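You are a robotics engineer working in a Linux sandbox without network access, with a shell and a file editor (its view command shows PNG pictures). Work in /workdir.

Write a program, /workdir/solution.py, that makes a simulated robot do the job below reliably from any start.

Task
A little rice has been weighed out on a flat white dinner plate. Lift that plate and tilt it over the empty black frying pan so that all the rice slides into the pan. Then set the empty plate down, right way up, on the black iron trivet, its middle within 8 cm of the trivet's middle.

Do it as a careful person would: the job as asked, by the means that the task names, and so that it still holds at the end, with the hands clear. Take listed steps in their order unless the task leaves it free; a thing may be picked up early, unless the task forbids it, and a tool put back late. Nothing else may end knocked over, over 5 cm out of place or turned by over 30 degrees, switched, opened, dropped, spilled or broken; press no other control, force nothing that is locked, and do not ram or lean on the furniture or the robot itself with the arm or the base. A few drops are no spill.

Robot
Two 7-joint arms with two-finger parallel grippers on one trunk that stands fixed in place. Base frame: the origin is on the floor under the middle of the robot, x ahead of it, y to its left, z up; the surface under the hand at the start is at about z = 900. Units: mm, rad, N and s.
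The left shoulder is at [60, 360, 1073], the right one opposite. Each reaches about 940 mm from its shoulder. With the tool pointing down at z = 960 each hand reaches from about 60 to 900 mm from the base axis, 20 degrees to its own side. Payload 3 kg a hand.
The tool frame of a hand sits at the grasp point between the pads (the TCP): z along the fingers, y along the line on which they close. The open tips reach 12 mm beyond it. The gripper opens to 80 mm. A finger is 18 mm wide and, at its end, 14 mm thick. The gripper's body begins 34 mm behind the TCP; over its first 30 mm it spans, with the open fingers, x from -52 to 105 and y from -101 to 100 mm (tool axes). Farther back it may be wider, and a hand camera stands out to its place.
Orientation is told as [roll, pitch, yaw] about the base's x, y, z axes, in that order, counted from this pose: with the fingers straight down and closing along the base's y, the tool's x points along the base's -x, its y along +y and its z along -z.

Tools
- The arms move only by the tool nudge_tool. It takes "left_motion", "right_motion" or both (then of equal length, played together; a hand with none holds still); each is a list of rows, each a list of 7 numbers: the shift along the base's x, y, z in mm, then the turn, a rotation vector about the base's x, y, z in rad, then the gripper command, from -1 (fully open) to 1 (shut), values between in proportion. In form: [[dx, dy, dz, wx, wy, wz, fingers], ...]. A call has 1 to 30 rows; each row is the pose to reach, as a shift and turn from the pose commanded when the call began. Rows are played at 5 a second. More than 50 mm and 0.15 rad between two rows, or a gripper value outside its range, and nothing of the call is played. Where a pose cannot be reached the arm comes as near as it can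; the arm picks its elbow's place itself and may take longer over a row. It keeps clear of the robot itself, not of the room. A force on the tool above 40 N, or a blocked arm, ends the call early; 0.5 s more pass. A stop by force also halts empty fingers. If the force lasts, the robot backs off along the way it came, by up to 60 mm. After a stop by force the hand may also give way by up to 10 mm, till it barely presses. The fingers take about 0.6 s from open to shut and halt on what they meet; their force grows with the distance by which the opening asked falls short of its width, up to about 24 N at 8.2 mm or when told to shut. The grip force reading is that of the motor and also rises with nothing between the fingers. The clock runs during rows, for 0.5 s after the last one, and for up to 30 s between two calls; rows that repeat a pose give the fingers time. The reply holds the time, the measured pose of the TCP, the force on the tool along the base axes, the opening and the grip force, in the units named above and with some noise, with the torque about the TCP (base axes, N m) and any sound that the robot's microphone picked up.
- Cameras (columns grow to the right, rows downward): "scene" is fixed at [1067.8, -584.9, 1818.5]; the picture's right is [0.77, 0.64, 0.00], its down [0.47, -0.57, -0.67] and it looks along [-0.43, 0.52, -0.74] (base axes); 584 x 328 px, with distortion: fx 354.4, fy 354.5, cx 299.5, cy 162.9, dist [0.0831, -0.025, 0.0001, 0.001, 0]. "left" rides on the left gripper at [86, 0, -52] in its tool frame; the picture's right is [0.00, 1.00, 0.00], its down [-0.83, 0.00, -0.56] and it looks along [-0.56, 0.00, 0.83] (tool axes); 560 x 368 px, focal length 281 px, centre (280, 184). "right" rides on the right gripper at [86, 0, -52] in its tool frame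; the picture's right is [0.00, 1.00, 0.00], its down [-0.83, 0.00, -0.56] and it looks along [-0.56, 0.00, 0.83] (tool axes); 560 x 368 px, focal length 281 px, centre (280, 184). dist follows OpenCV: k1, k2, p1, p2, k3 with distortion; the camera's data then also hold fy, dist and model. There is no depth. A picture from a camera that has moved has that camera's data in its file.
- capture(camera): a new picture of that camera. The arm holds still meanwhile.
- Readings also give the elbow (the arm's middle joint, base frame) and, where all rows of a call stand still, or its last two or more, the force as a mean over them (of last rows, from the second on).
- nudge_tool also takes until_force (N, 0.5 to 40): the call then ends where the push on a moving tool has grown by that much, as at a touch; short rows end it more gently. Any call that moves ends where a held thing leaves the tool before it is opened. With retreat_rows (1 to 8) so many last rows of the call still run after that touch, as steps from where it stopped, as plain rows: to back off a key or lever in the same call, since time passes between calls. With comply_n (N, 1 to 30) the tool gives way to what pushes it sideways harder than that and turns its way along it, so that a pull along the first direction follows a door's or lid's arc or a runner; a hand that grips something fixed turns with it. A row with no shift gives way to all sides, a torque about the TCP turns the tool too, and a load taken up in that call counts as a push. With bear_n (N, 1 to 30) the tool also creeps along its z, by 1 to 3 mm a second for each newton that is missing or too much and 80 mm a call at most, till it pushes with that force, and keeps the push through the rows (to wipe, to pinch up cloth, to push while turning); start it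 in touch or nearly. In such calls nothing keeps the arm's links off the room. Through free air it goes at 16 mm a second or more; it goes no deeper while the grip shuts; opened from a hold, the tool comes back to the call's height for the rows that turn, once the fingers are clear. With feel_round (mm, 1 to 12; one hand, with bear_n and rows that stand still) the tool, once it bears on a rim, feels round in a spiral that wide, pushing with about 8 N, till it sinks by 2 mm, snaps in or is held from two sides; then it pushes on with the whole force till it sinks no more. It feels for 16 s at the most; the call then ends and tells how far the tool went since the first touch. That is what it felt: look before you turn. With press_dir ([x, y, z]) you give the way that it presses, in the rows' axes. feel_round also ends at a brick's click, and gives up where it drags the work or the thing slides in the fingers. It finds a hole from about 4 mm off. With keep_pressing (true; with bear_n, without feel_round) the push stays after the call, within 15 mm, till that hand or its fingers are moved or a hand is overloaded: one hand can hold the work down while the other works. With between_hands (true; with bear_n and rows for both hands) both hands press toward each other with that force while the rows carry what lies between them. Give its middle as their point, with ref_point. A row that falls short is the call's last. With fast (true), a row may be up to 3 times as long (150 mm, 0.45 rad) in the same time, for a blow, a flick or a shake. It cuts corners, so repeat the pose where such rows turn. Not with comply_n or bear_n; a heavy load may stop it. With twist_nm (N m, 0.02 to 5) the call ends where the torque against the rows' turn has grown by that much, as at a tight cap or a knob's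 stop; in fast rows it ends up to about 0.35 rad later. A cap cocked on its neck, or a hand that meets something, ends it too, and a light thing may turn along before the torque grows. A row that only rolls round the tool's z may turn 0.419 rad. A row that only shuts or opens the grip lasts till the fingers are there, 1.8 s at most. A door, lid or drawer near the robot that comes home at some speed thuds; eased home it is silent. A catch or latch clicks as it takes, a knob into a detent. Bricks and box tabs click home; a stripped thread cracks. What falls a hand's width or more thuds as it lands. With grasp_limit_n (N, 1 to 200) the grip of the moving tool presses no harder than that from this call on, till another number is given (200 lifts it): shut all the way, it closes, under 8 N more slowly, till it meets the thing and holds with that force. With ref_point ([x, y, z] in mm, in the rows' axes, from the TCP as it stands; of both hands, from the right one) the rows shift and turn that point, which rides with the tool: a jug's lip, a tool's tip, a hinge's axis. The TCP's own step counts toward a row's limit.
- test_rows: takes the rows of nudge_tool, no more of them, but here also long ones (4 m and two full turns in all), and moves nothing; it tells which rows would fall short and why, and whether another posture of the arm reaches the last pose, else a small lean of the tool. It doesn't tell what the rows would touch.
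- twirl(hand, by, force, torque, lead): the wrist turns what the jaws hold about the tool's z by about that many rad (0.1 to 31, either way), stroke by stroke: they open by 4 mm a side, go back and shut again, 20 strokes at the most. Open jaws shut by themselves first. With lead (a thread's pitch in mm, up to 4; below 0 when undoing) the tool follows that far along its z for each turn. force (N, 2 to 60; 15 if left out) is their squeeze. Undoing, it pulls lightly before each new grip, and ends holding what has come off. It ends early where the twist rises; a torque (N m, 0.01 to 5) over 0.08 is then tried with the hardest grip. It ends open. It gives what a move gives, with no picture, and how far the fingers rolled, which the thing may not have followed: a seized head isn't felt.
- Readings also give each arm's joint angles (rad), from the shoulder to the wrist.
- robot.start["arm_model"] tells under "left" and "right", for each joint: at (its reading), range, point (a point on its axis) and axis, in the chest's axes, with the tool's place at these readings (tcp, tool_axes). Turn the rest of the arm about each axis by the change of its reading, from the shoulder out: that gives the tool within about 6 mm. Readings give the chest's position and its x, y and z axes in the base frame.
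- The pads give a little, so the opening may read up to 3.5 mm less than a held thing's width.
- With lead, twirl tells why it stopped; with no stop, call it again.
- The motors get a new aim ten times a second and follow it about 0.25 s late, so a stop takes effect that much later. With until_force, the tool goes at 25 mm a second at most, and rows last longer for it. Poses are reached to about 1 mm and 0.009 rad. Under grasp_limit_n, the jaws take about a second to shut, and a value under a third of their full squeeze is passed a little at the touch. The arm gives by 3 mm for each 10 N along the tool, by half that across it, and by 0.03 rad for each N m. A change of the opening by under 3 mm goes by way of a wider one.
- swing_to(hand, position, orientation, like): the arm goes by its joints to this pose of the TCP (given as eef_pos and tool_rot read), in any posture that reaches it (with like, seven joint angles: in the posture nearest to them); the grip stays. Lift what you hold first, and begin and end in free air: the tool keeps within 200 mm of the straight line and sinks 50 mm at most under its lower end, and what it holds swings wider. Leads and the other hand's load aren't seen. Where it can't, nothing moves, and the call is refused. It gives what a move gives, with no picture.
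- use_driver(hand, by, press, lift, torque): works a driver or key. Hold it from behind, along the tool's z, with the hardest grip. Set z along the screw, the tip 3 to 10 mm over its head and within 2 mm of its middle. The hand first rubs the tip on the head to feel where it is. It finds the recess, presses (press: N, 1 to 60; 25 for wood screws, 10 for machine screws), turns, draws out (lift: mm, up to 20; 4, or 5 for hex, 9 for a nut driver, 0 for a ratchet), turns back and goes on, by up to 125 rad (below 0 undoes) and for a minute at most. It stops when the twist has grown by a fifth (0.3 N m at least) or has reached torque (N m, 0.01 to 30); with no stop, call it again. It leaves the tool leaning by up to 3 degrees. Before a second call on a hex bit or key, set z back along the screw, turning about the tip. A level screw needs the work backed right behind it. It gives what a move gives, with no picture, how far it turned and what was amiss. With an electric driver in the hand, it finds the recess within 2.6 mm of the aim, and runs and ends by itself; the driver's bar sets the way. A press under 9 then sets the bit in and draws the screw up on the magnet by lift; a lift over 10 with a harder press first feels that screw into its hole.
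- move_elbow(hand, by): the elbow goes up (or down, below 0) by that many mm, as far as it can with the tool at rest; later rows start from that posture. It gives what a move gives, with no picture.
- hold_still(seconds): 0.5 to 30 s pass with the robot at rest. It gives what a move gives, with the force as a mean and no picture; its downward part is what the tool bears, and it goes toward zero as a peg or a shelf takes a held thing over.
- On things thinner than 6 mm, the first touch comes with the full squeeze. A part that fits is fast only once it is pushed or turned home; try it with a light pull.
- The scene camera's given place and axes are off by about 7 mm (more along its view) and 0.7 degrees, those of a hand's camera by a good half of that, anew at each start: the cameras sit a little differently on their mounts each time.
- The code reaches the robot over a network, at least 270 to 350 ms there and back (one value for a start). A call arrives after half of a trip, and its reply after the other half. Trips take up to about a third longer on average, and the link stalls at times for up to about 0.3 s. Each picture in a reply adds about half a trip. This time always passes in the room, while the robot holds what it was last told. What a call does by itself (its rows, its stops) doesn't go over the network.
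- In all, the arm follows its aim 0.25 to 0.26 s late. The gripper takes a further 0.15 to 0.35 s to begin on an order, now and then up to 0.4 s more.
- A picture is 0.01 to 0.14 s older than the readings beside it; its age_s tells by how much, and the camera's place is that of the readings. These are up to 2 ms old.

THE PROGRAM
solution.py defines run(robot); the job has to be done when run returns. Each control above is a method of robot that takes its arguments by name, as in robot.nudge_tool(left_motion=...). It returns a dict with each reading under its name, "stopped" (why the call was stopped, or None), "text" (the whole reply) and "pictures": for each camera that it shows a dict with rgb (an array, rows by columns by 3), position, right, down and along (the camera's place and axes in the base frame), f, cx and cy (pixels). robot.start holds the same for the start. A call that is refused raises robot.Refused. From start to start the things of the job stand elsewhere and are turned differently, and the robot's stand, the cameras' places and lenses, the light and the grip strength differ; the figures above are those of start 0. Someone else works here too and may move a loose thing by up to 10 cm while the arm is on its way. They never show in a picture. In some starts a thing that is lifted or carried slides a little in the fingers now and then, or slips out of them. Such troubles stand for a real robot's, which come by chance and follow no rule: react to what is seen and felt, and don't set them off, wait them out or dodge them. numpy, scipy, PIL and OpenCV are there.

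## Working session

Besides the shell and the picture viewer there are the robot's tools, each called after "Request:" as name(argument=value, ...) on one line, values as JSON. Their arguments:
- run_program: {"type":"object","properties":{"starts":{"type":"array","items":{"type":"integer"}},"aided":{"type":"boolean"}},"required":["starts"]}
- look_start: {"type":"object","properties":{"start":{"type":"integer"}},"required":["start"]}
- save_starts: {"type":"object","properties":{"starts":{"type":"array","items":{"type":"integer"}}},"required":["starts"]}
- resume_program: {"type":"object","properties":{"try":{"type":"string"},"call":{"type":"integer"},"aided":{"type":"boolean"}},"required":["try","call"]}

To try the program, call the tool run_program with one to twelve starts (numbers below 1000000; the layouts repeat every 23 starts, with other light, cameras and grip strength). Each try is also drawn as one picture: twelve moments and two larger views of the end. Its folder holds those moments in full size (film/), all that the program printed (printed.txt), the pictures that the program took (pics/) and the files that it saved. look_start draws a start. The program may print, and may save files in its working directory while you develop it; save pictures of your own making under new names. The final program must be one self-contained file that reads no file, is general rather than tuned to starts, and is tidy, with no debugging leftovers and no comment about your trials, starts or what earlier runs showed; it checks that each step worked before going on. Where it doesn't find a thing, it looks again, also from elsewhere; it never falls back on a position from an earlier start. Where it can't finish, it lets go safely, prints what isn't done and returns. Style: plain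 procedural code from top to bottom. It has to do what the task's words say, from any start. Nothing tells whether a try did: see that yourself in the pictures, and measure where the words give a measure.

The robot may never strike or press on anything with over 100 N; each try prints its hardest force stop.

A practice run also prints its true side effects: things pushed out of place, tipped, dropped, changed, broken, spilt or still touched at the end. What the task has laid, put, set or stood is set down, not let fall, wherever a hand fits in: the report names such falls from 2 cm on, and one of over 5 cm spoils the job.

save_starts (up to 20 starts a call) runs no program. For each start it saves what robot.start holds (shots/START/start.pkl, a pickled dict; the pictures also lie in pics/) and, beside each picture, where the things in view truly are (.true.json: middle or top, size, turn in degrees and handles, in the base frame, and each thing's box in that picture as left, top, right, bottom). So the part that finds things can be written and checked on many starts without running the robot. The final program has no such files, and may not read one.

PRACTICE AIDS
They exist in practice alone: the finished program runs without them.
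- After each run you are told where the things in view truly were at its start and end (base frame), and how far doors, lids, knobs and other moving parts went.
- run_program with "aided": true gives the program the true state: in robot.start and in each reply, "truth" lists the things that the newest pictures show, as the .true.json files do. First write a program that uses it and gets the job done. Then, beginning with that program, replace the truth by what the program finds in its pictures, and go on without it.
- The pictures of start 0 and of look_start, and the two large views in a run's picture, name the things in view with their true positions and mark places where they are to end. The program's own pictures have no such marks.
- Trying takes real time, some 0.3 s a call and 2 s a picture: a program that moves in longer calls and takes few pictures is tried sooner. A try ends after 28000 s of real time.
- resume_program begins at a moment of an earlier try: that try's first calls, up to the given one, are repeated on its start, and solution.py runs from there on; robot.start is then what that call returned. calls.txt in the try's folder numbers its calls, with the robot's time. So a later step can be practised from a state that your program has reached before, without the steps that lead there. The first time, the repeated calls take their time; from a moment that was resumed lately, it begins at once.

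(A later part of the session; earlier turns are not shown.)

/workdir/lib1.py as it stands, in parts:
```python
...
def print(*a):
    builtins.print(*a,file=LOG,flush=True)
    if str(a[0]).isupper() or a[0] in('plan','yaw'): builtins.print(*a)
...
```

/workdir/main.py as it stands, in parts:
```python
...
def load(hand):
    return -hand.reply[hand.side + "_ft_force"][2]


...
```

View /workdir/m0.png

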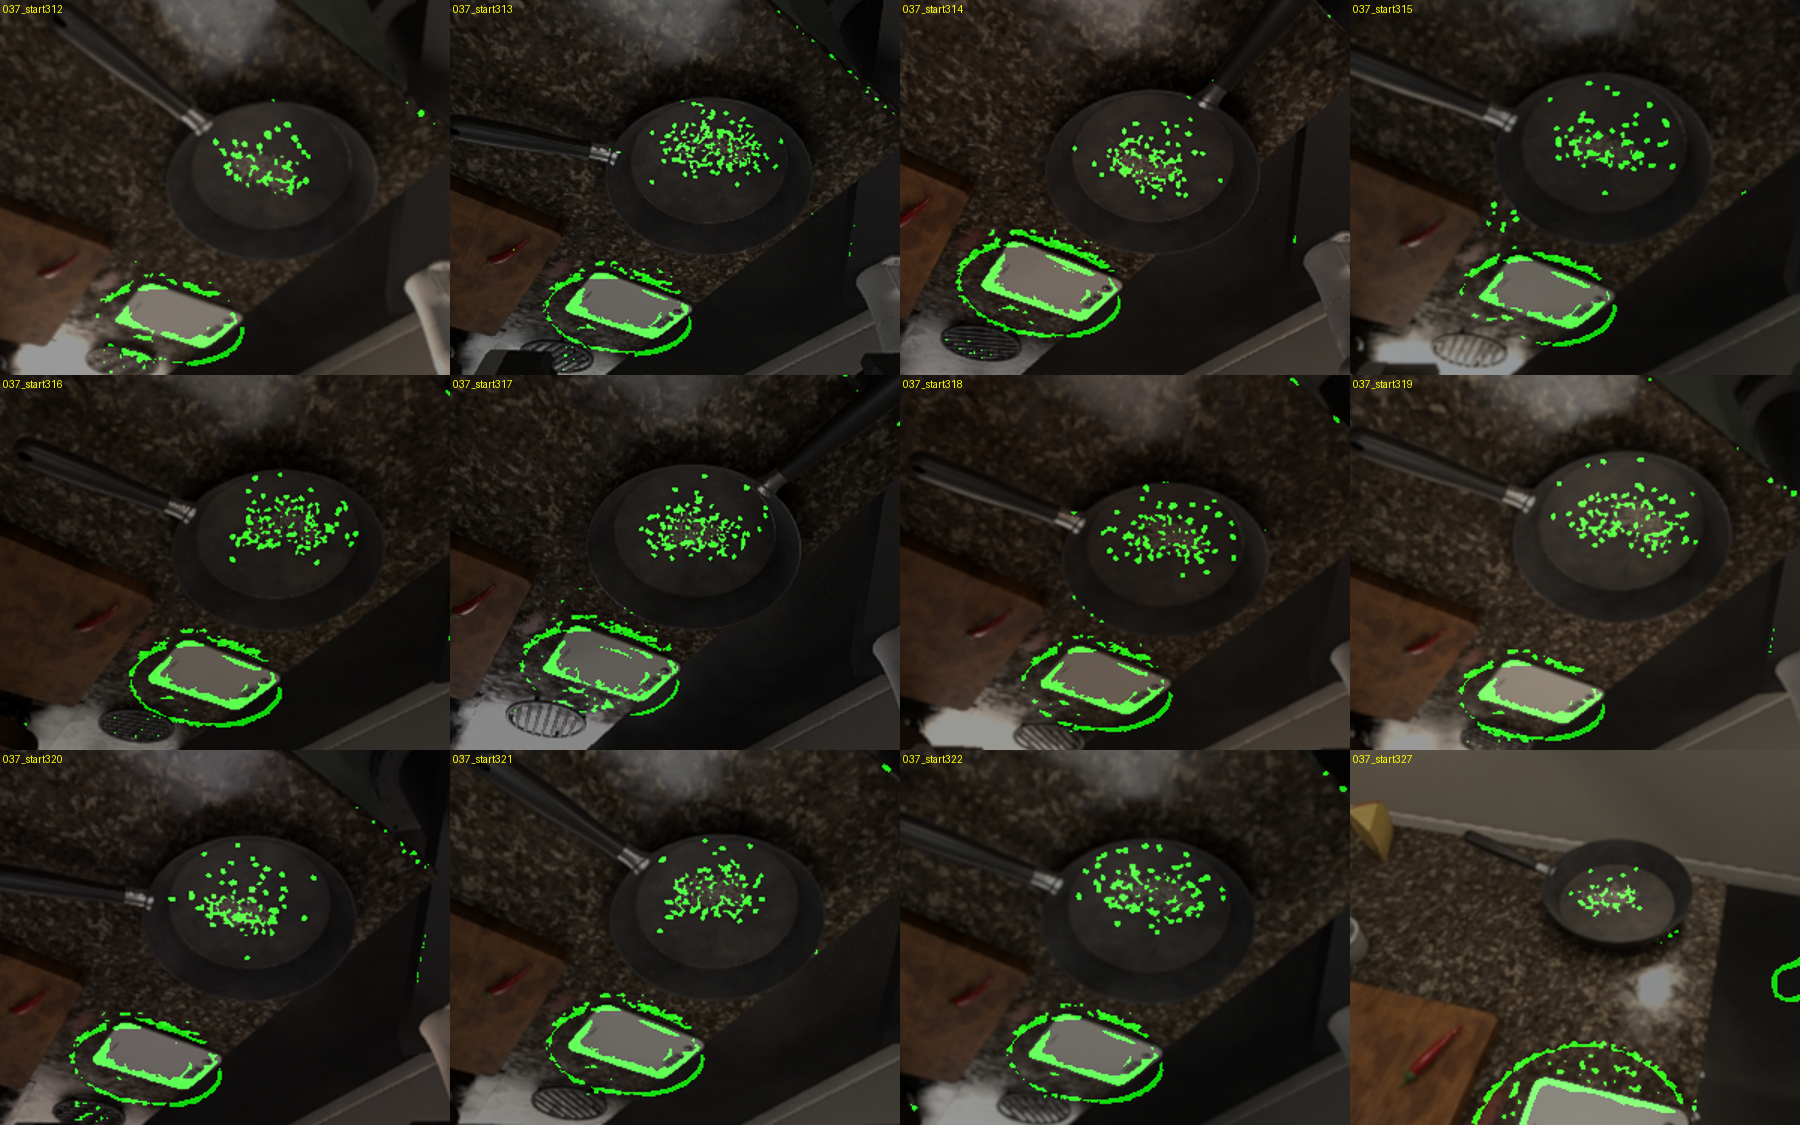

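View /workdir/m2.png

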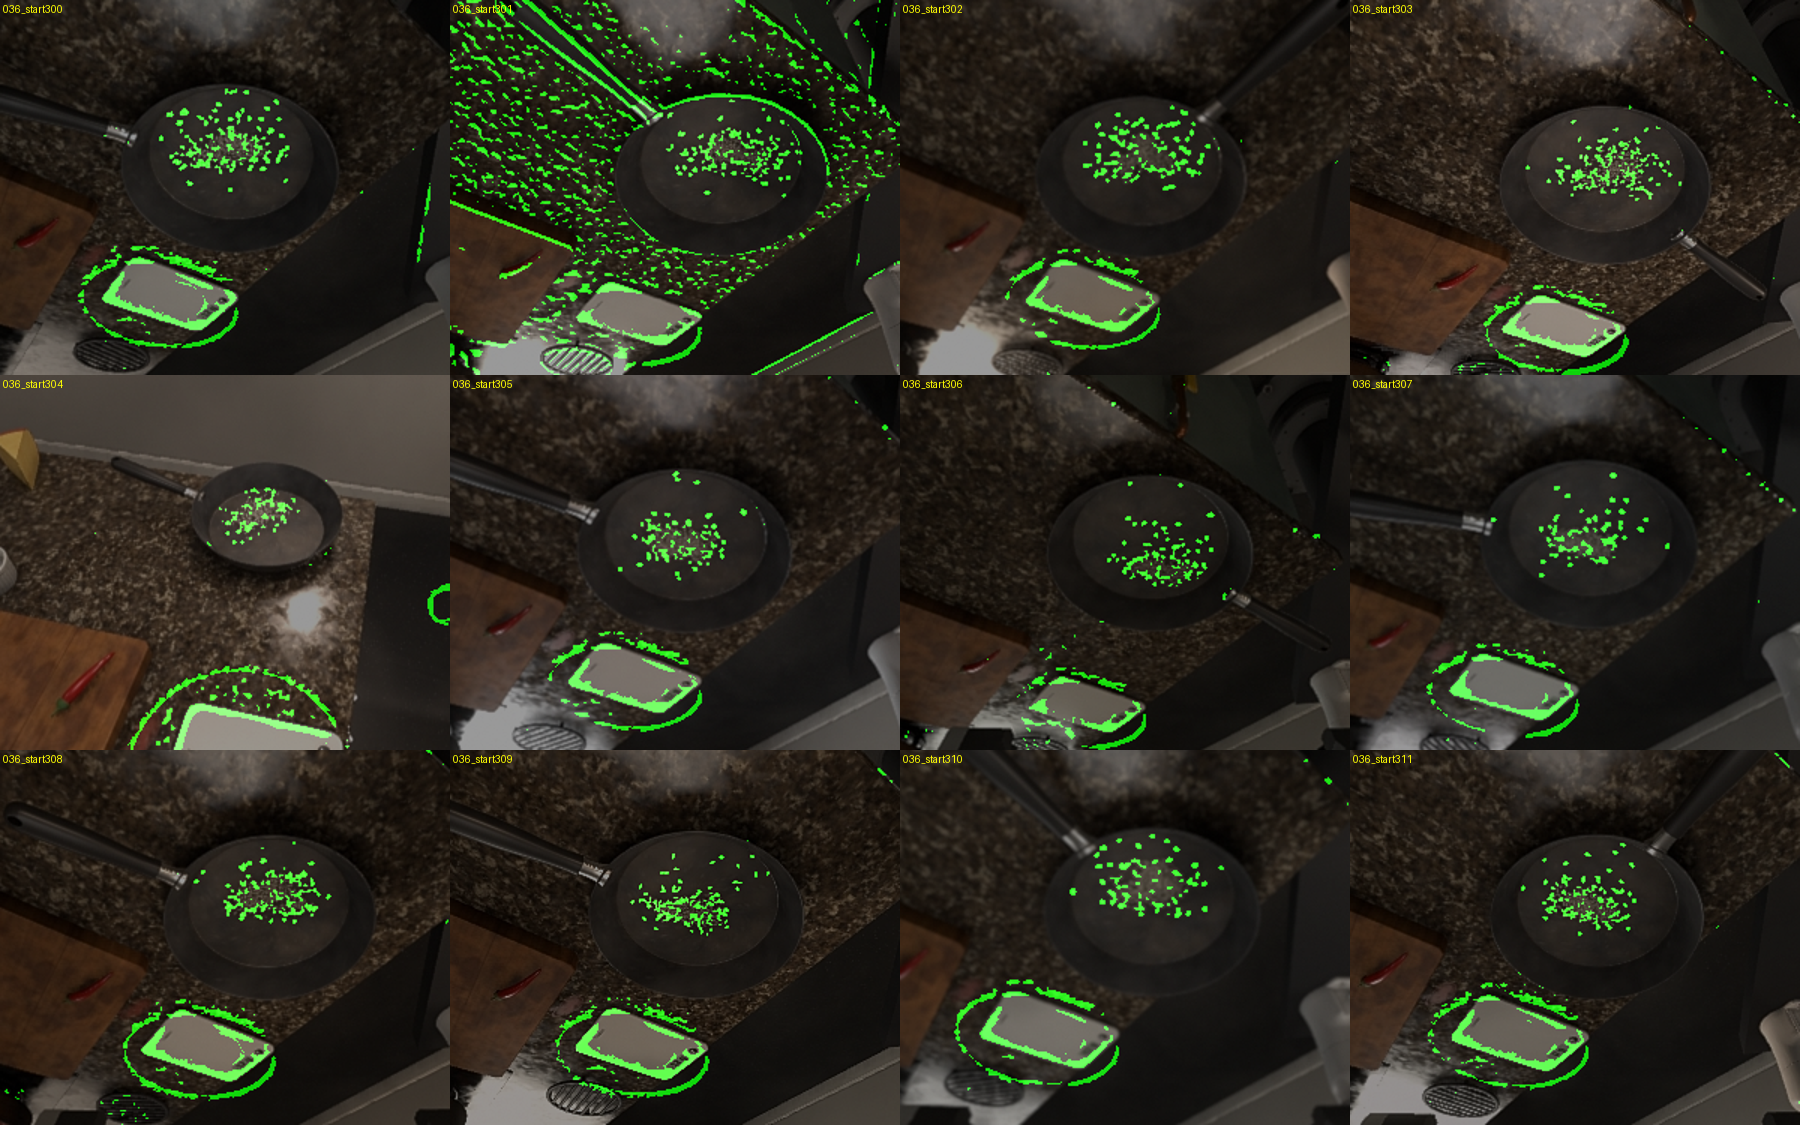

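```bash
cd /workdir && cmp solution.py main_036.py && echo same && wc -l solution.py && python3 -m py_compile solution.py && grep -nE "truth|open\(|pickle|imwrite|\.save|imread|start [0-9]" solution.py; ls
```

```text
same
787 solution.py
__pycache__
a1.py
dev.py
e1.py
e2.py
e3.py
e4.py
e5.py
e6.py
e7.py
e8.py
faults.py
k1.py
k2.py
k3.py
k4.py
lib0.py
lib1.py
m0.png
m1.png
m2.png
m3.png
main.py
main_018.py
main_020.py
main_021.py
main_025.py
main_027.py
main_029.py
main_032.py
main_033.py
main_034.py
main_035.py
main_036.py
mont.py
o1.py
p1.py
pics
runs
see.py
shots
show.py
show2.py
solution.py
spy.py
start0
t1.py
t10.py
t11.py
t12.py
t13.py
t14.py
t15.pkl
t15.py
t16.py
t17.py
t18.py
t19.py
t2.py
t20.py
t21.py
t21b.py
t22.py
t23.py
t24.py
t25.py
t26.py
t27.py
t28.py
t3.py
t4.py
t5.py
t6.py
t7.py
t8.py
t9.py
v1.py
v2.py
x1.py
x2.py
x3.py
x4.py
z1.py
```

```bash
cd /workdir && sed -n 1,400p solution.py
```

```text
"""Pour the rice from the plate into the frying pan, then set the plate on the trivet.

One hand takes the plate by its rim, reaching in level from beyond the counter's front edge.
The camera of the other hand watches. Lengths are in mm, azimuths in rad, pitch and tilt in degrees.
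Places on the counter are kept with z = 0.
"""
from types import SimpleNamespace

import cv2
import numpy as np
from scipy.ndimage import percentile_filter
from scipy.optimize import least_squares
from scipy.spatial.transform import Rotation

UP = np.array([0.0, 0.0, 1.0])
COUNTER = 900.0
STAND_TOP = COUNTER + 18.0  # top of the scale and of the trivet
PLATE_RADIUS, RIM_TOP = 135.5, STAND_TOP + 24.5
PAN_RADIUS, PAN_TOP, FLOOR_RADIUS, PAN_FLOOR = 141.0, COUNTER + 50.0, 113.0, COUNTER + 4.0
BAR_PITCH = 20.3
CELL = 3.0  # of the maps of the counter
EDGE_BLUR = 5.0  # the stone's colour bleeds this far past its edge
EDGE_SEARCH = np.radians(np.arange(-85, 85.1, 0.5))

SHOULDERS = {"left": np.array([60.0, 360.0, 0.0]), "right": np.array([60.0, -360.0, 0.0])}
LEVEL_POSTURES = {"left": [0.08, 0.18, 0.07, 2.51, 2.38, 1.0, -1.27], "right": [1.2, 0.3, 0.0, 2.1, -1.87, 1.38, 0.8]}
WATCH_POSTURES = {"left": None, "right": [-0.6, 0.2, 0.0, 1.3, 0.0, 1.4, 0.5]}
TOOL_DOWN = np.diag([-1.0, 1.0, -1.0])
CAMERA_PLACE = np.array([86.0, 0.0, -52.0])
CAMERA_AXES = np.array([[0.0, 1.0, 0.0], [-0.8272, 0.0, -0.562], [-0.562, 0.0, 0.8272]])
PALM = 34.0  # from the grasp point back to the gripper's body
FAR_LIP = 2 * PLATE_RADIUS - PALM  # from the grasp point to the far side of a plate held at full depth
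CARRY_HEIGHT = COUNTER + 141  # just enough for the gripper's body to pass over the scale
LEVEL_PITCH = -6  # makes up for the droop of the plate in the fingers
EMPTY_PITCHES = (52, 40, 25)  # the empty plate is carried as steep as reach allows: it levers less on the fingers

# Ways to pour, best first: steepest pitch, turn from the arm's line, further turn as the plate hangs (all degrees),
# and how far the lip stays short of the pan's middle.
POURS = [(122, 62, 30, 15), (122, 62, 45, 15), (122, 55, 45, 35), (122, 55, 55, 45), (122, 48, 62, 55),
         (122, 42, 73, 62), (104, 62, 0, 25), (96, 48, 0, 55), (90, 42, 0, 60), (84, 40, 0, 65), (76, 30, 0, 65)]


class Unfinished(Exception):
    """The job cannot go on."""


class Slipped(Unfinished):
    """The plate has left the fingers."""


def heading(azimuth):
    return np.array([np.cos(azimuth), np.sin(azimuth), 0.0])


def bearing(vector):
    return np.arctan2(vector[1], vector[0])


def unit(vector):
    return vector / np.linalg.norm(vector)


def distance(one, other):
    return np.linalg.norm((one - other)[:2])


# ---------------------------------------------------------------- seeing

def project(picture, points):
    """Pixel places of points of the base frame; NaN for those out of view."""
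    ray = points - np.asarray(picture["position"])
    depth = ray @ np.asarray(picture["along"])
    depth = np.where(depth > 20, depth, np.nan)
    x, y = ray @ np.asarray(picture["right"]) / depth, ray @ np.asarray(picture["down"]) / depth
    if picture.get("dist") is not None:
        k1, k2, p1, p2, k3 = picture["dist"]
        r2 = np.where(x * x + y * y < 1.6, x * x + y * y, np.nan)
        gain = 1 + k1 * r2 + k2 * r2 ** 2 + k3 * r2 ** 3
        x, y = x * gain + 2 * p1 * x * y + p2 * (r2 + 2 * x * x), y * gain + 2 * p2 * x * y + p1 * (r2 + 2 * y * y)
    return np.stack([picture["cx"] + picture["f"] * x, picture["cy"] + picture.get("fy", picture["f"]) * y], -1)


def sample(image, pixels):
    """Values of the image at a two-dimensional array of pixel places, and which of them lie inside it."""
    pixels = np.nan_to_num(pixels, nan=-9.0).clip(-9, 9999).astype(np.float32)
    inside = (pixels > 1).all(-1) & (pixels[..., 0] < image.shape[1] - 2) & (pixels[..., 1] < image.shape[0] - 2)
    return cv2.remap(image, pixels[..., 0], pixels[..., 1], cv2.INTER_LINEAR, borderMode=cv2.BORDER_REPLICATE), inside


def grey(picture):
    return cv2.GaussianBlur(np.asarray(picture["rgb"], np.float32).mean(2), (0, 0), 0.6) + 8


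def map_grid(centre, half):
    steps = CELL * np.arange(-int(half / CELL), int(half / CELL) + 1)
    return centre + np.stack(np.meshgrid(steps, steps, [0.0], indexing="ij"), -1)[:, :, 0]


def kernel_grid(half):
    """x, y and radius of the cells of a filter kernel."""
    x, y, _ = map_grid(0.0, half).transpose(2, 0, 1)
    return x, y, np.hypot(x, y)


def top_view(picture, grid, height):
    """Log brightness of the level plane at this height, and where it is in view."""
    view, seen = sample(grey(picture), project(picture, grid + height * UP))
    return np.log(view), seen.astype(np.float32)


def blur(view, mm):
    return cv2.GaussianBlur(view, (0, 0), mm / CELL)


def match(view, kernel):
    return cv2.filter2D(view.astype(np.float32), -1, kernel, borderType=cv2.BORDER_CONSTANT)


def disc_mean(view, radius):
    disc = kernel_grid(radius)[2] <= radius
    return match(view, disc / disc.sum())


def speckle(view):
    """Near 1 on the granite, near 0 on smooth things."""
    return np.minimum(np.abs(blur(view, 2.0) - blur(view, 6.0)) / 0.04, 1.0)


def circle_votes(view, seen, radius, softness, order):
    """How well the edges round each place run along a circle: order 1 bright inside, order 2 either way."""
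    smooth = blur(view, 2.5)
    slope = cv2.Sobel(smooth, -1, 0, 1) + 1j * cv2.Sobel(smooth, -1, 1, 0)
    slope = (slope / np.hypot(np.abs(slope), softness)) ** order * seen
    x, y, r = kernel_grid(radius + 24)
    line, band = (np.exp(-0.5 * ((r - radius) / width) ** 2) for width in (3.0, 10.0))
    kernel = (line / line.sum() - band / band.sum()) * (-np.exp(1j * np.arctan2(y, x))) ** order
    return (match(slope.real, kernel.real) + match(slope.imag, kernel.imag)).clip(0)


# The three maps are scaled so that chance likenesses stay under about 1.

def plate_map(picture, grid):
    """A white disc."""
    view, seen = top_view(picture, grid, RIM_TOP)
    white = (view > np.log(np.median(grey(picture))) + 0.35) * seen
    return circle_votes(view, seen, PLATE_RADIUS, 0.5, 1) * disc_mean(white, 125) / 0.13


def pan_map(picture, grid):
    """A smooth floor, lighter than the wall round it but not white, under a rim."""
    rim = cv2.dilate(circle_votes(*top_view(picture, grid, PAN_TOP), PAN_RADIUS, 0.12, 2), np.ones((5, 5)))
    view, seen = top_view(picture, grid, PAN_FLOOR)
    floor = circle_votes(view, seen, FLOOR_RADIUS, 0.12, 1)
    dark = view < np.log(np.percentile(grey(picture), 99)) - 0.5
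    return floor * np.sqrt(rim) * disc_mean((1 - speckle(view)) * dark * seen, 95) / 0.038


def trivet_map(picture, grid):
    """Parallel bars within a ring."""
    view, seen = top_view(picture, grid, STAND_TOP)
    detail = (view - blur(view, 9.0)) * seen
    detail /= np.sqrt(blur(detail ** 2, 12.0)) + 0.02
    x, y, r = kernel_grid(96)
    score = 0.0
    for turn in np.arange(0, np.pi, np.pi / 30):
        bars = np.cos((x * np.cos(turn) + y * np.sin(turn)) * 2 * np.pi / BAR_PITCH)
        pattern = np.where(r < 76, bars, np.where(r < 95, np.cos((r - 85) * np.pi / 10), 0.0))
        score = np.maximum(score, match(detail, pattern / np.abs(pattern).sum()))
    return score / 0.32


def find(score_map, pictures, near=None):
    """The best find in these pictures, near a given place or anywhere in reach, and its picture; else None twice."""
    centre, reach = (np.array([600.0, 0.0, 0.0]), 650) if near is None else (near, 140)
    grid = map_grid(centre, reach + 150)
    best, found = 1.25 if near is None else 1.0, (None, None)
    for picture in pictures:
        score = score_map(picture, grid) * (np.linalg.norm(grid - centre, axis=-1) < reach)
        if score.max() > best:
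            best, found = score.max(), (grid[np.unravel_index(score.argmax(), score.shape)], picture)
    return found


def rim_points(centre, normal=UP):
    first = unit(np.cross(normal, [0.0, 1.0, 0.0]))
    angles = np.arange(120)[:, None] * np.pi / 60
    return centre + PLATE_RADIUS * (np.cos(angles) * first + np.sin(angles) * np.cross(normal, first))


def rim_edges(picture, image, rim, reach):
    """For each rim point: the best bright-to-dark edge within reach, its outward direction and its contrast."""
    pixels = project(picture, rim)
    outward = (np.roll(pixels, -1, 0) - np.roll(pixels, 1, 0)) @ [[0, 1], [-1, 0]]
    sense = np.sign(np.sum(outward * (pixels - project(picture, rim.mean(0))), 1))
    outward *= (sense / np.linalg.norm(outward, axis=1))[:, None]
    steps = np.arange(-reach - 1, reach + 1.1, 0.25)
    profile, inside = sample(image, pixels[:, None] + steps[:, None] * outward[:, None])
    drop = profile[:, :-8] - profile[:, 8:]
    contrast = drop.max(1) / profile.max(1) * inside.all(1)
    return pixels + steps[4:-4][drop.argmax(1)][:, None] * outward, outward, contrast


def fit_rim(picture, rim_of, guesses):
    """Adjust the likeliest guesses at rim_of's values till its rim lies on the plate's outline; None if none does."""
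    def misses(change):
        return np.nan_to_num(np.sum((project(picture, rim_of(guess + change)) - edges) * outward, 1)[good], nan=9.0)

    image, best, most = grey(picture), None, 40
    for guess in sorted(guesses, key=lambda v: -np.nansum(rim_edges(picture, image, rim_of(v), 3)[2]))[:6]:
        change = np.zeros(5)
        for reach, loss in ((8, "soft_l1"), (6, "soft_l1"), (3, "cauchy")):
            edges, outward, contrast = rim_edges(picture, image, rim_of(guess + change), reach)
            good = contrast > 0.12
            if good.sum() < 40:
                break
            fit = least_squares(misses, change, bounds=(-35, 35), loss=loss, f_scale=0.5, max_nfev=12)
            change = fit.x
        else:
            if np.sum(np.abs(fit.fun) < 0.8) > most:
                best, most = rim_of(guess + change), np.sum(np.abs(fit.fun) < 0.8)
    return best


def lying_plate(picture, near):
    """The rim of a plate that lies about level near this place; None if the picture shows none."""
    def rim_of(values):
        return rim_points(values[:3], UP + np.radians([*values[3:], 0.0]))

    place, _ = find(plate_map, [picture], near)
    leans = [(0, 0), (8, 0), (-8, 0), (0, 8), (0, -8)]
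    return None if place is None else fit_rim(picture, rim_of, [np.r_[place + RIM_TOP * UP, lean] for lean in leans])


def granite_view(picture, grid):
    """How much each place has the colour and grain of the stone round the grid's middle, and where it is in view."""
    rgb, seen = sample(np.asarray(picture["rgb"], np.float32), project(picture, grid + COUNTER * UP))
    colour = np.log(blur(rgb, 3.0) + 8)
    tint = colour[..., [0, 2]] - colour[..., [1]]
    grain = blur(speckle(colour[..., 1]), 9.0) * seen
    radius = np.linalg.norm(grid - grid.mean((0, 1)), axis=-1)
    stone = (radius > 160) & (radius < 400) & (grain > 0.5)
    offset = tint - (np.median(tint[stone], 0) if stone.any() else 1.0)
    likeness = np.exp(-0.5 * np.sum(offset ** 2, -1) / 0.05 ** 2) * np.minimum(grain / 0.3, 1.0)
    return likeness.astype(np.float32), seen.astype(np.float32)


def counter_edge(pictures, plate, azimuths):
    """Which azimuth leads inward from the counter's front edge, and the plate's distance from it; None if not seen."""
    depths, half = np.arange(40, 300, CELL), 540
    along, across = np.meshgrid(np.arange(-480, 480, 6), depths)
    votes = np.zeros((len(azimuths), len(depths) - 4))
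    for picture in pictures:
        centre, _ = find(plate_map, [picture], plate)
        if centre is None:
            continue
        granite, seen = granite_view(picture, map_grid(centre, half))
        for row, azimuth in enumerate(azimuths):
            offsets = along[..., None] * heading(azimuth + np.pi / 2) - across[..., None] * heading(azimuth)
            cells = (offsets[..., 1::-1] + half) / CELL
            value, weight = sample(granite, cells)[0], sample(seen, cells)[0]
            votes[row] += ((value[:-4] - value[4:]) * weight[:-4] * weight[4:]).mean(1).clip(0) ** 2
    row, column = np.unravel_index(votes.argmax(), votes.shape)
    return (azimuths[row], depths[column + 2] - EDGE_BLUR) if votes.max() > 0.18 ** 2 else None


def held_plate(picture, grip):
    """The rim of the plate that is held at this pose; None if it is not made out."""
    def rim_of(values):
        axes = grip[1] @ Rotation.from_euler("xz", [-values[0], values[1]], degrees=True).as_matrix()
        return rim_points(grip[0] + axes @ values[2:], -axes[:, 1])

    return fit_rim(picture, rim_of, [np.array([droop, 0.0, 0.0, sink, depth]) for droop in range(-10, 46, 3)
                                     for sink in (-15.0, -5.0, 5.0) for depth in (104.0, 124.0)])


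def facing(rim):
    """The way that the plate's face looks."""
    centre = rim.mean(0)
    return unit(np.cross(rim[0] - centre, rim[30] - centre))


def rice_on_plate(picture, rim, grip):
    """Whether dark specks lie on the lip, the part of the rim farthest from the grip; None if it is out of sight."""
    centre = rim.mean(0)
    sight = np.asarray(picture["position"]) - centre
    squareness = facing(rim) @ unit(sight)
    if squareness < 0.45:
        return None
    pixel = np.linalg.norm(sight) / picture["f"] / squareness
    spokes = np.stack([np.interp(np.arange(480) / 4, np.arange(120), part, period=120) for part in (rim - centre).T], 1)
    face = centre + np.arange(0.99 - 1.3 * pixel / PLATE_RADIUS, 0.8, -0.0075)[:, None, None] * spokes
    view, seen = sample(np.log(grey(picture)), project(picture, face))
    china = percentile_filter(view, 30, (1, 41), mode="wrap")  # the plain glaze, without its glints
    return bool(np.any((view < china - 0.065) & seen & (spokes @ unit(centre - grip) > 0.7 * PLATE_RADIUS)))


# ---------------------------------------------------------------- moving

def measured_pose(reply, side):
    turn = Rotation.from_euler("xyz", reply[side + "_tool_rot"]).as_matrix()
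    return np.array(reply[side + "_eef_pos"], float), turn @ TOOL_DOWN


def grip_width(hand):
    return hand.reply[hand.side + "_grip_width"]


def load(hand):
    return -hand.reply[hand.side + "_ft_force"][2]


def holds_plate(hand):
    """The fingers are shut, and there is something between them or they bear the plate's weight."""
    return hand.opening == 0 and (grip_width(hand) > 0.8 or load(hand) > 4.0)


def edgewise(azimuth, pitch):
    """Tool axes with the fingers along the azimuth, pitched down, one finger above the other."""
    along = heading(azimuth) * np.cos(np.radians(pitch)) - UP * np.sin(np.radians(pitch))
    right = heading(azimuth - np.pi / 2)
    return np.stack([right, np.cross(along, right), along], 1)


def azimuth_of(hand):
    """The azimuth of a hand that is held edgewise."""
    return bearing(hand.pose[1][:, 0]) + np.pi / 2


def camera_pose(place, target, down):
    """The pose that puts a hand's camera at this place, looking at the target."""
    along = unit(target - place)
    right = unit(np.cross(down, along))
    axes = Rotation.from_matrix(np.stack([right, np.cross(along, right), along], 1) @ CAMERA_AXES).as_matrix()
    return place - axes @ CAMERA_PLACE, axes


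def swing(robot, hand, pose, posture=None):
    """Go to a far pose by the joints; False if that cannot be done."""
    options = {} if posture is None else {"like": posture}
    orientation = Rotation.from_matrix(pose[1] @ TOOL_DOWN).as_euler("xyz").tolist()
    try:
        hand.reply = robot.swing_to(hand=hand.side, position=pose[0].tolist(), orientation=orientation, **options)
    except robot.Refused:
        return False
    arrived = np.linalg.norm(measured_pose(hand.reply, hand.side)[0] - pose[0]) < 10
    hand.pose = pose if arrived else measured_pose(hand.reply, hand.side)
    return arrived


def rows(hand, poses):
    place, axes = hand.pose
    motion = [[*(p - place).tolist(), *Rotation.from_matrix(a @ axes.T).as_rotvec().tolist(), 1.0 - hand.opening / 40.0]
              for p, a in poses]
    return {hand.side + "_motion": motion}


def reachable(robot, hand, poses):
    return "every row is in reach" in robot.test_rows(**rows(hand, poses))["text"]


def play(robot, hand, poses, **options):
    """Play one row for each pose; False if the rows were refused, or the hand was stopped or fell short."""
    for first in range(0, len(poses), 30):
        batch = poses[first:first + 30]
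        try:
            hand.reply = robot.nudge_tool(**rows(hand, batch), **options)
        except robot.Refused:
            return False
        if hand.reply["stopped"] or "out of reach" in hand.reply["text"]:
            hand.pose = measured_pose(hand.reply, hand.side)
            return False
        hand.pose = batch[-1]
    return True


def between(start, end, share):
    turn = Rotation.from_matrix(end[1] @ start[1].T).as_rotvec()
    return start[0] + share * (end[0] - start[0]), Rotation.from_rotvec(share * turn).as_matrix() @ start[1]


def move(robot, hand, poses, speed=150, spin=0.45, rest=0, **options):
    """Go through the poses at an even pace (mm/s, rad/s), easing in and out, and rest for some rows."""
    legs = list(zip([hand.pose] + poses, poses))
    durations = [max(np.linalg.norm(b[0] - a[0]) / speed, Rotation.from_matrix(b[1] @ a[1].T).magnitude() / spin, 1e-6)
                 for a, b in legs]
    times = np.cumsum([0] + durations)
    pace = np.convolve(np.ones(int(np.ceil(times[-1] * 5))), np.ones(3 if speed > 40 else 1))
    path = []
    for time in np.cumsum(pace) / pace.sum() * times[-1]:
        leg = min(np.searchsorted(times, time, "right"), len(legs)) - 1
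        path.append(between(*legs[leg], (time - times[leg]) / (times[leg + 1] - times[leg])))
    return play(robot, hand, path + path[-1:] * rest, **options)


def carry(robot, hand, poses, **options):
    """Move with the plate, and make sure that it is still held."""
    arrived = move(robot, hand, poses, rest=2, **options)
    if not holds_plate(hand):
        raise Slipped("the plate slipped out of the fingers")
    if not arrived:
```

```bash
cd /workdir && sed -n 400,790p solution.py
```

```text
    if not arrived:
        raise Unfinished("the hand with the plate was stopped on its way")


def set_fingers(robot, hand, opening):
    hand.opening = opening
    play(robot, hand, [hand.pose] * 3)


def shifted(pose, shift):
    return pose[0] + shift, pose[1]


def capture(robot, camera):
    return robot.capture(camera=camera)["pictures"][camera]


# ---------------------------------------------------------------- the steps

def survey(robot, hands, world):
    """Find the three things and the counter's edge, looking from further places till all are seen."""
    pictures = list(robot.start["pictures"].values())
    lookouts = [(side, np.array([x, y * sign, COUNTER + 520]), np.array([x + 120, y * sign, COUNTER]))
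                for x, y in ((400, 260), (560, 400), (560, 160)) for side, sign in (("right", -1), ("left", 1))]
    while True:
        plate, pan, trivet = (find(score_map, pictures)[0] for score_map in (plate_map, pan_map, trivet_map))
        edge = None if plate is None else counter_edge(pictures, plate, bearing(plate) + EDGE_SEARCH)
        finds = {"plate": plate, "pan": pan, "trivet": trivet, "counter's edge": edge}
        missing = [name for name in finds if finds[name] is None]
        if not missing:
            world.plate, world.pan, world.trivet = plate, pan, trivet
            world.azimuth, world.inward, world.left = edge[0], heading(edge[0]), heading(edge[0] + np.pi / 2)
            return
        if not lookouts:
            raise Unfinished("the " + " and the ".join(missing) + " could not be found")
        side, place, target = lookouts.pop(0)
        if swing(robot, hands[side], camera_pose(place, target, heading(0.0))):
            pictures.append(capture(robot, side))


def choose_hands(hands, world):
    """The hand that best reaches the plate, the pan and the trivet, and the other one."""
    def strain(side):
        shoulder = SHOULDERS[side]
        return max(distance(world.pan, shoulder) / 830, distance(world.trivet, shoulder) / 1000,
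                   distance(world.plate - 330 * world.inward, shoulder) / 660)
    return [hands[side] for side in sorted(hands, key=strain)]


def post_watcher(robot, watcher, world):
    """Put the free hand where it is out of the way and sees the pan and the plate."""
    for spread in (1.0, 0.8, 0.6):
        if watcher.side == "right":
            place = world.pan + spread * 380 * heading(np.radians(-100)) + (COUNTER + 470) * UP
            pose = camera_pose(place, world.pan + (COUNTER + 150) * UP, UP)
        else:
            place = world.plate - 60 * world.inward + spread * 130 * world.left + (COUNTER + 580) * UP
            pose = camera_pose(place, (world.plate + world.pan) / 2 + (COUNTER + 30) * UP, -UP)
        if swing(robot, watcher, pose, WATCH_POSTURES[watcher.side]):
            return
    raise Unfinished("the free hand cannot get out of the way")


def look(robot, cameras, world):
    """New pictures, with each camera's place put right as far as its error is known."""
    pictures = [dict(capture(robot, camera)) for camera in cameras]
    for camera, picture in zip(cameras, pictures):
        picture["position"] = np.asarray(picture["position"]) + world.trims.get(camera, 0.0)
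    return pictures


def viewing_pose(plate, azimuth):
    """Before and above the plate, with all of it in the hand camera's picture."""
    place = plate - 190 * heading(azimuth) - 90 * heading(azimuth + np.pi / 2) + (COUNTER + 290) * UP
    return place, edgewise(azimuth, 45)


def measure_plate(robot, hand, watcher, world):
    """Find the plate's middle and the height of its near rim from close by; gives the still cameras' pictures."""
    for _ in range(4):
        hand.opening = 80
        move(robot, hand, [viewing_pose(world.plate, world.azimuth)])
        *pictures, close = look(robot, [watcher.side, "scene", hand.side], world)
        rim = lying_plate(close, world.plate)
        if rim is None:
            plate, _ = find(plate_map, pictures + [close])
            world.plate = world.plate - 40 * world.left if plate is None else plate
            continue
        world.plate, world.rim_top = rim.mean(0) * [1, 1, 0], rim[np.argmin(rim @ world.inward), 2]
        if hand.side not in world.trims and world.rim_top > RIM_TOP - 11:
            world.trims[hand.side], world.rim_top = (RIM_TOP - world.rim_top) * UP, RIM_TOP
        if world.edge is None:
            azimuths = [world.azimuth]
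            edge = counter_edge([close], world.plate, azimuths) or counter_edge(pictures, world.plate, azimuths)
            if edge is None:
                continue
            world.edge = world.plate @ world.inward - edge[1]
        if world.plate @ world.inward - world.edge > 165 or facing(rim)[2] < np.cos(np.radians(16)):
            raise Unfinished("the plate lies where the fingers cannot get under its rim")
        return pictures
    raise Unfinished("the plate is not seen lying near the counter's edge")


def approach_plate(robot, hand, watcher, world):
    """Bring the open fingers before the plate's rim; False if the plate has been moved meanwhile."""
    before = [find(plate_map, [picture], world.plate)[0] for picture in measure_plate(robot, hand, watcher, world)]
    hand.opening = 16
    axes = edgewise(world.azimuth, 12)
    before_rim = world.plate - 115 * world.inward + (world.rim_top + 0.5) * UP - 45 * axes[:, 2], axes
    if not move(robot, hand, [shifted(before_rim, 70 * UP - 15 * world.inward), before_rim]):
        return False
    after = [find(plate_map, [picture], world.plate)[0] for picture in look(robot, [watcher.side, "scene"], world)]
    if any(a is not None and b is not None and distance(a, b) > 9 for a, b in zip(before, after)):
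        return False
    if after[1] is not None:
        world.trims.setdefault("scene", world.plate - after[1])
    return True


def draw_plate_out(robot, hand, world):
    """Pinch the rim and draw the plate out over the scale's front, so that a finger fits deep under it."""
    at_rim = shifted(hand.pose, 45 * hand.pose[1][:, 2])
    move(robot, hand, [at_rim], speed=25, until_force=6)
    if distance(hand.pose[0], at_rim[0]) > 7:
        return False
    set_fingers(robot, hand, 0)
    if not 0.8 < grip_width(hand) < 8:
        return False
    # The plate's foot is steered to the left, past the scale's button.
    aside = 0.5 if world.rim_top > RIM_TOP - 11 else 0.0
    pull = max(0.0, world.plate @ world.inward - world.edge - 81) * (aside * world.left - world.inward)
    pinch = hand.pose
    move(robot, hand, [shifted(pinch, pull)], speed=40)
    world.plate = world.plate + (hand.pose[0] - pinch[0]) * [1, 1, 0]
    return grip_width(hand) > 0.8


def grip_deep(robot, hand, world):
    """Slide the fingers in till the rim meets the palm, and shut them on the plate's thick part."""
    set_fingers(robot, hand, 18)
    place = world.plate - (PLATE_RADIUS - PALM - 6) * world.inward + (world.rim_top - 9.3) * UP
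    deep = place, edgewise(world.azimuth, 3)
    if not move(robot, hand, [shifted(deep, 2 * UP - 17 * world.inward)], speed=25, spin=0.3, until_force=8):
        return False
    move(robot, hand, [deep], speed=15, until_force=6)
    set_fingers(robot, hand, 0)
    return grip_width(hand) > 4.0


def settle(robot, hand, lowest):
    """Lower the plate by feel toward this pose; False if the hand still bears it then."""
    for _ in range(3):
        move(robot, hand, [lowest], speed=10, until_force=5)
        play(robot, hand, [hand.pose] * 3)
        if load(hand) < 4.5:
            return True
    return False


def put_back(robot, hand, world):
    """Lower the plate where it was lifted from, which is clear of the scale's button; False if it does not stand."""
    def over_grip(height, pitch):
        return world.grip + height * UP, edgewise(world.azimuth, pitch)

    way_back = [shifted(hand.pose, 40 * UP), over_grip(150, LEVEL_PITCH), over_grip(90, LEVEL_PITCH)]
    if distance(hand.pose[0], world.grip) < 20 or move(robot, hand, way_back, speed=130):
        move(robot, hand, [over_grip(40, -3), over_grip(12, 3)], speed=25, until_force=9)
    return hand.pose[0][2] < world.grip[2] + 25 and settle(robot, hand, over_grip(-8, 7))


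def check_level(robot, hand, watcher, world, least_width=0.8):
    """Make sure that the full plate has not sagged in the fingers, else put it back; gives the picture taken."""
    picture = look(robot, [watcher.side], world)[0]
    rim = held_plate(picture, hand.pose)
    if load(hand) < 5.0:
        play(robot, hand, [hand.pose] * 4)
    sagged = rim is not None and facing(rim) @ heading(azimuth_of(hand)) > np.sin(np.radians(21))
    if sagged or load(hand) < 4.3 or grip_width(hand) < least_width:
        if holds_plate(hand) and not put_back(robot, hand, world) and holds_plate(hand):
            raise Unfinished("the plate slides in the fingers and cannot be set down")
        raise Slipped("the plate slid in the fingers")
    return picture


def take_plate(robot, hand, watcher, world):
    """Get a deep grip on the plate and lift it."""
    for _ in range(4):
        if approach_plate(robot, hand, watcher, world):
            if draw_plate_out(robot, hand, world) and grip_deep(robot, hand, world):
                world.grip = hand.pose[0]
                carry(robot, hand, [(world.grip + 40 * UP, edgewise(world.azimuth, -3))], speed=45)
                lifted = world.grip * [1, 1, 0] + CARRY_HEIGHT * UP, edgewise(world.azimuth, LEVEL_PITCH)
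                carry(robot, hand, [lifted], speed=80)
                pan, _ = find(pan_map, [check_level(robot, hand, watcher, world, least_width=2.2)], world.pan)
                world.pan = world.pan if pan is None else pan
                return
            world.edge -= 5
        withdraw(robot, hand)
    raise Unfinished("the fingers got no hold of the plate")


def withdraw(robot, hand):
    """Open the fingers, draw them straight back off the rim and rise."""
    set_fingers(robot, hand, 18)
    move(robot, hand, [shifted(hand.pose, 2 * UP - 50 * hand.pose[1][:, 2])], speed=40)
    rise = 100 * UP - 15 * heading(azimuth_of(hand))
    if not reachable(robot, hand, [shifted(hand.pose, rise)]):
        move(robot, hand, [shifted(hand.pose, [0.0, 0.4 * SHOULDERS[hand.side][1], 10.0])], speed=80, until_force=10)
    move(robot, hand, [shifted(hand.pose, rise)])


def lip_pose(lip, azimuth, pitch, tilt, height):
    """The pose that has the far side of the plate over the place lip, at this height above the counter."""
    to_lip = edgewise(azimuth, tilt) @ [0.0, -6.0, FAR_LIP]
    return lip + (COUNTER + height) * UP - to_lip, edgewise(azimuth, pitch)


def plan_pour(robot, hand, pan):
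    """The steepest pour in reach. The plate droops in the fingers, the more the nearer it is to level."""
    line = bearing(pan - SHOULDERS[hand.side])
    for steepest, turn, swivel, short in POURS:
        azimuth, lip = line - np.radians(turn), pan - short * heading(line - np.radians(turn) / 2)
        stages = [(LEVEL_PITCH, 10, 107), (5, 27, 105), (25, 41, 65), (45, 49, 44), (55, 51, 42), (65, 56, 40),
                  (75, 66, 42)]
        path = [lip_pose(lip, azimuth, *stage) for stage in stages]
        for pitch, share in zip(np.linspace(75, steepest, 4)[1:], (0.3, 0.8, 1.0)):
            path.append(lip_pose(lip, azimuth - share * np.radians(swivel), pitch, pitch - 13, 47))
        if reachable(robot, hand, path):
            rising = path[-2:-4:-1] + [lip_pose(lip, azimuth, 75, 66, 60), lip_pose(lip, azimuth, 58, 52, 100)]
            return SimpleNamespace(steepest=steepest, over=path[0], tipping=path[1:4], emptying=path[4:], rising=rising)
    raise Unfinished("the pan is out of reach")


def go_over_pan(robot, hand, watcher, world):
    """Carry the plate level over the pan, following the pan if it has been moved."""
    lifted = hand.pose
    for _ in range(4):
        pour = plan_pour(robot, hand, world.pan)
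        legs = int(distance(hand.pose[0], pour.over[0]) > 110) + 1
        for legs_to_go in range(legs, 0, -1):
            carry(robot, hand, [between(hand.pose, pour.over, 1 / legs_to_go)], speed=120)
            picture = check_level(robot, hand, watcher, world)
        pan, _ = find(pan_map, [picture], world.pan)
        if pan is None:
            pan, _ = find(pan_map, look(robot, [hand.side, "scene"], world), world.pan)
        if pan is None:
            carry(robot, hand, [lifted], speed=120)
            pan, _ = find(pan_map, look(robot, [watcher.side, "scene"], world))
            if pan is None:
                raise Unfinished("the pan is not seen any more")
            if distance(pan, world.pan) < 18:
                carry(robot, hand, [pour.over], speed=120)
        if distance(pan, world.pan) < 18:
            return pour
        world.pan = pan
    raise Unfinished("the pan does not stay in its place")


def shake(robot, hand, pitch, strength):
    """Swing the hanging plate from the wrist, so that the grains on its lip fall off."""
    azimuth = azimuth_of(hand)
    ends = [(hand.pose[0] + end * 24 * heading(azimuth), edgewise(azimuth, pitch - end * 4.2))
            for end in (strength, -strength)]
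    play(robot, hand, ends * 3 + [hand.pose] * 2)


def rice_seen(robot, hand, watcher, world):
    """Whether rice is seen on the held plate."""
    for camera in (watcher.side, "scene"):
        picture = look(robot, [camera], world)[0]
        rim = held_plate(picture, hand.pose)
        rice = None if rim is None else rice_on_plate(picture, rim, hand.pose[0])
        if rice is not None:
            return rice
    return False


def pour_rice(robot, hand, watcher, world):
    """Tip the plate on past upright, shake off what clings, and look whether it is empty."""
    pour = go_over_pan(robot, hand, watcher, world)
    carry(robot, hand, pour.tipping, spin=0.4)
    for strength in (0.65 if pour.steepest > 110 else 1.0, 1.0):
        carry(robot, hand, pour.emptying, spin=0.27)
        shake(robot, hand, pour.steepest, strength)
        carry(robot, hand, pour.rising, speed=170, spin=0.5)
        world.poured = not rice_seen(robot, hand, watcher, world)
        if world.poured:
            return


def landing_path(grip, azimuth, slope):
    """From the carry at this pitch down to level: the plate's far side stays low while the hand comes down."""
    carried = 20 + 1.6 * slope, 165 + 2 * slope, slope
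    stages = [carried, (60, 160, 25), (20, 85, 5), (6, 38, 5), (0, 14, 7), (0, -6, 8)]
    return [(grip + ahead * heading(azimuth) + up * UP, edgewise(azimuth, pitch)) for ahead, up, pitch in stages]


def plan_landing(robot, hand, world, extra):
    """A way to lay the plate on the trivet, short of its middle where the gripper's body would meet the counter."""
    for turn in np.radians([0, 15, -15, 30, -30, 40]):
        azimuth = world.azimuth + turn
        grip = world.trivet - 108 * heading(azimuth) + (RIM_TOP - 8.5) * UP
        overlap = grip @ world.inward - PALM * np.cos(turn) + 31 * abs(np.sin(turn)) - world.edge
        short = min(np.clip(overlap + 16, 0, 48) + extra, 70)
        for slope in EMPTY_PITCHES:
            path = landing_path(grip - short * world.inward, azimuth, slope)
            if overlap < 75 and reachable(robot, hand, path + [shifted(path[-1], 14 * UP - 50 * heading(azimuth))]):
                return path
    raise Unfinished("there is no way to set the plate down on the trivet")


def land_plate(robot, hand, path):
    """Lower the plate by feel and let go once it stands; False, and up again, if it does not come to stand."""
    move(robot, hand, path[1:3], speed=90)
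    move(robot, hand, path[3:5], speed=25, until_force=9)
    if hand.pose[0][2] < path[4][0][2] + 6 and settle(robot, hand, path[5]):
        withdraw(robot, hand)
        return True
    carry(robot, hand, path[2::-1], speed=80)
    return False


def set_on_trivet(robot, hand, watcher, world):
    """Carry the plate over the trivet, following the trivet if it has been moved, and set it down."""
    for slope in EMPTY_PITCHES:
        halfway = world.plate - 25 * world.inward + (COUNTER + 290) * UP, edgewise(world.azimuth, slope)
        if reachable(robot, hand, [halfway]):
            break
    carry(robot, hand, [halfway], speed=170, spin=0.5)
    for _ in range(3):
        carry(robot, hand, plan_landing(robot, hand, world, 0)[:1], speed=170)
        known = world.trivet
        pictures = look(robot, [hand.side, "scene", watcher.side], world)
        places = [find(trivet_map, [picture], known)[0] for picture in pictures]
        world.trivet = np.median([known] + [place for place in places if place is not None], 0)
        if distance(world.trivet, known) < 18:
            break
    for extra in (0, 10, 20, 30):
        if land_plate(robot, hand, plan_landing(robot, hand, world, extra)):
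            return
    raise Unfinished("the plate does not come to stand on the trivet")


def plate_on_trivet(robot, hand, world):
    """Whether the plate is seen standing level over the trivet's middle."""
    hand.opening = 80
    move(robot, hand, [viewing_pose(world.trivet, azimuth_of(hand))])
    for camera in (hand.side, "scene"):
        rim = lying_plate(look(robot, [camera], world)[0], world.trivet)
        if rim is not None:
            world.plate = rim.mean(0) * [1, 1, 0]
            return distance(world.plate, world.trivet) < 75 and facing(rim)[2] > np.cos(np.radians(5))
    return False


def run(robot):
    hands = {side: SimpleNamespace(side=side, pose=measured_pose(robot.start, side), opening=80, reply=robot.start)
             for side in SHOULDERS}
    world = SimpleNamespace(edge=None, rim_top=RIM_TOP, grip=None, trims={}, poured=False)
    hand = None
    try:
        survey(robot, hands, world)
        hand, watcher = choose_hands(hands, world)
        post_watcher(robot, watcher, world)
        if not swing(robot, hand, viewing_pose(world.plate, world.azimuth), LEVEL_POSTURES[hand.side]):
            raise Unfinished("the hand cannot get to the plate")
        for _ in range(4):
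            try:
                take_plate(robot, hand, watcher, world)
                if not world.poured:
                    pour_rice(robot, hand, watcher, world)
                set_on_trivet(robot, hand, watcher, world)
            except Slipped as trouble:
                print(f"Taking the plate anew: {trouble}.")
                withdraw(robot, hand)
                continue
            if plate_on_trivet(robot, hand, world):
                print("Done." if world.poured else "Not done: some rice seems to cling to the plate still.")
                return
        raise Unfinished("the plate did not get to the trivet in four tries")
    except Unfinished as trouble:
        if hand is not None and holds_plate(hand):
            if put_back(robot, hand, world):
                withdraw(robot, hand)
            else:
                print("The plate could not be put back and is still held.")
        undone = ("" if world.poured else "pouring the rice and ") + "setting the plate on the trivet"
        print(f"Not done: {undone}, because {trouble}.")
```

```bash
cd /workdir && ls runs | tail -8; cat t28.py; d=$(ls -d runs/*036*301* runs/036*/*301* 2>/dev/null | head -1); echo $d; ls $d $d/pics | head -80
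```

```text
037_start316
037_start317
037_start318
037_start319
037_start320
037_start321
037_start322
037_start327
import sys,glob,numpy as np,cv2
from PIL import Image,ImageDraw
tiles=[]
for d in sum([sorted(glob.glob(g)) for g in sys.argv[1:]],[]):
    pics=sorted(p for p in glob.glob(d+'/pics/*.png') if 'scene' not in p and '/000_' not in p)
    side=pics[-1].split('_')[-1]; w=[p for p in pics if not p.endswith(side)]
    a,b=(np.log(np.asarray(Image.open(p).convert('L'),np.float32)+12) for p in (w[0],w[-1]))
    hp=lambda v:cv2.GaussianBlur(v,(0,0),0.7)-cv2.GaussianBlur(v,(0,0),4)
    diff=(hp(b)-cv2.dilate(hp(a),np.ones((2,2)))).clip(0)
    base=np.asarray(Image.open(w[-1]).convert('RGB'),np.float32)*0.6
    base[...,1]+= (diff>0.12)*200
    im=Image.fromarray(base.clip(0,255).astype('uint8')).crop((110,20,410,270)).resize((450,375),Image.BICUBIC)
    ImageDraw.Draw(im).text((3,3),d[5:],fill='yellow'); tiles.append(im)
W=Image.new('RGB',(1800,375*((len(tiles)+3)//4)))
for j,T in enumerate(tiles): W.paste(T,(450*(j%4),375*(j//4)))
W.save('m0.png')
runs/036_start301
runs/036_start301:
calls.txt
film
film.png
pics
printed.txt
solution.py

runs/036_start301/pics:
000_left.json
000_left.png
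000_right.json
000_right.png
000_scene.json
000_scene.png
005_right.json
005_right.png
006_scene.json
006_scene.png
007_left.json
007_left.png
009_right.json
009_right.png
010_scene.json
010_scene.png
023_right.json
023_right.png
027_right.json
027_right.png
029_right.json
029_right.png
038_right.json
038_right.png
044_left.json
044_left.png
045_scene.json
045_scene.png
046_right.json
046_right.png
061_left.json
061_left.png
```

```bash
cd /workdir && python3 -c "
from PIL import Image
d='runs/036_start301/pics/'
ims=[Image.open(d+n).convert('RGB').crop((110,20,450,300)).resize((918,756),Image.LANCZOS) for n in ('005_right.png','046_right.png')]
W=Image.new('RGB',(1836,756))
for i,m in enumerate(ims): W.paste(m,(918*i,0))
W.save('m1.png')
import json
for n in ('005_right','009_right','023_right','046_right'):
    j=json.load(open(d+n+'.json')); print(n,{k:j[k] for k in j if k in('position','along')})
"; cat runs/036_start301/printed.txt
```

```text
005_right {'position': [369.2, -602.8, 1369.6], 'along': [0.1296, 0.7518, -0.6465]}
009_right {'position': [369.1, -602.9, 1369.6], 'along': [0.1297, 0.7518, -0.6465]}
023_right {'position': [369.2, -603.0, 1369.3], 'along': [0.1341, 0.7551, -0.6418]}
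046_right {'position': [369.4, -603.0, 1369.4], 'along': [0.1341, 0.7551, -0.6418]}
Done.
```

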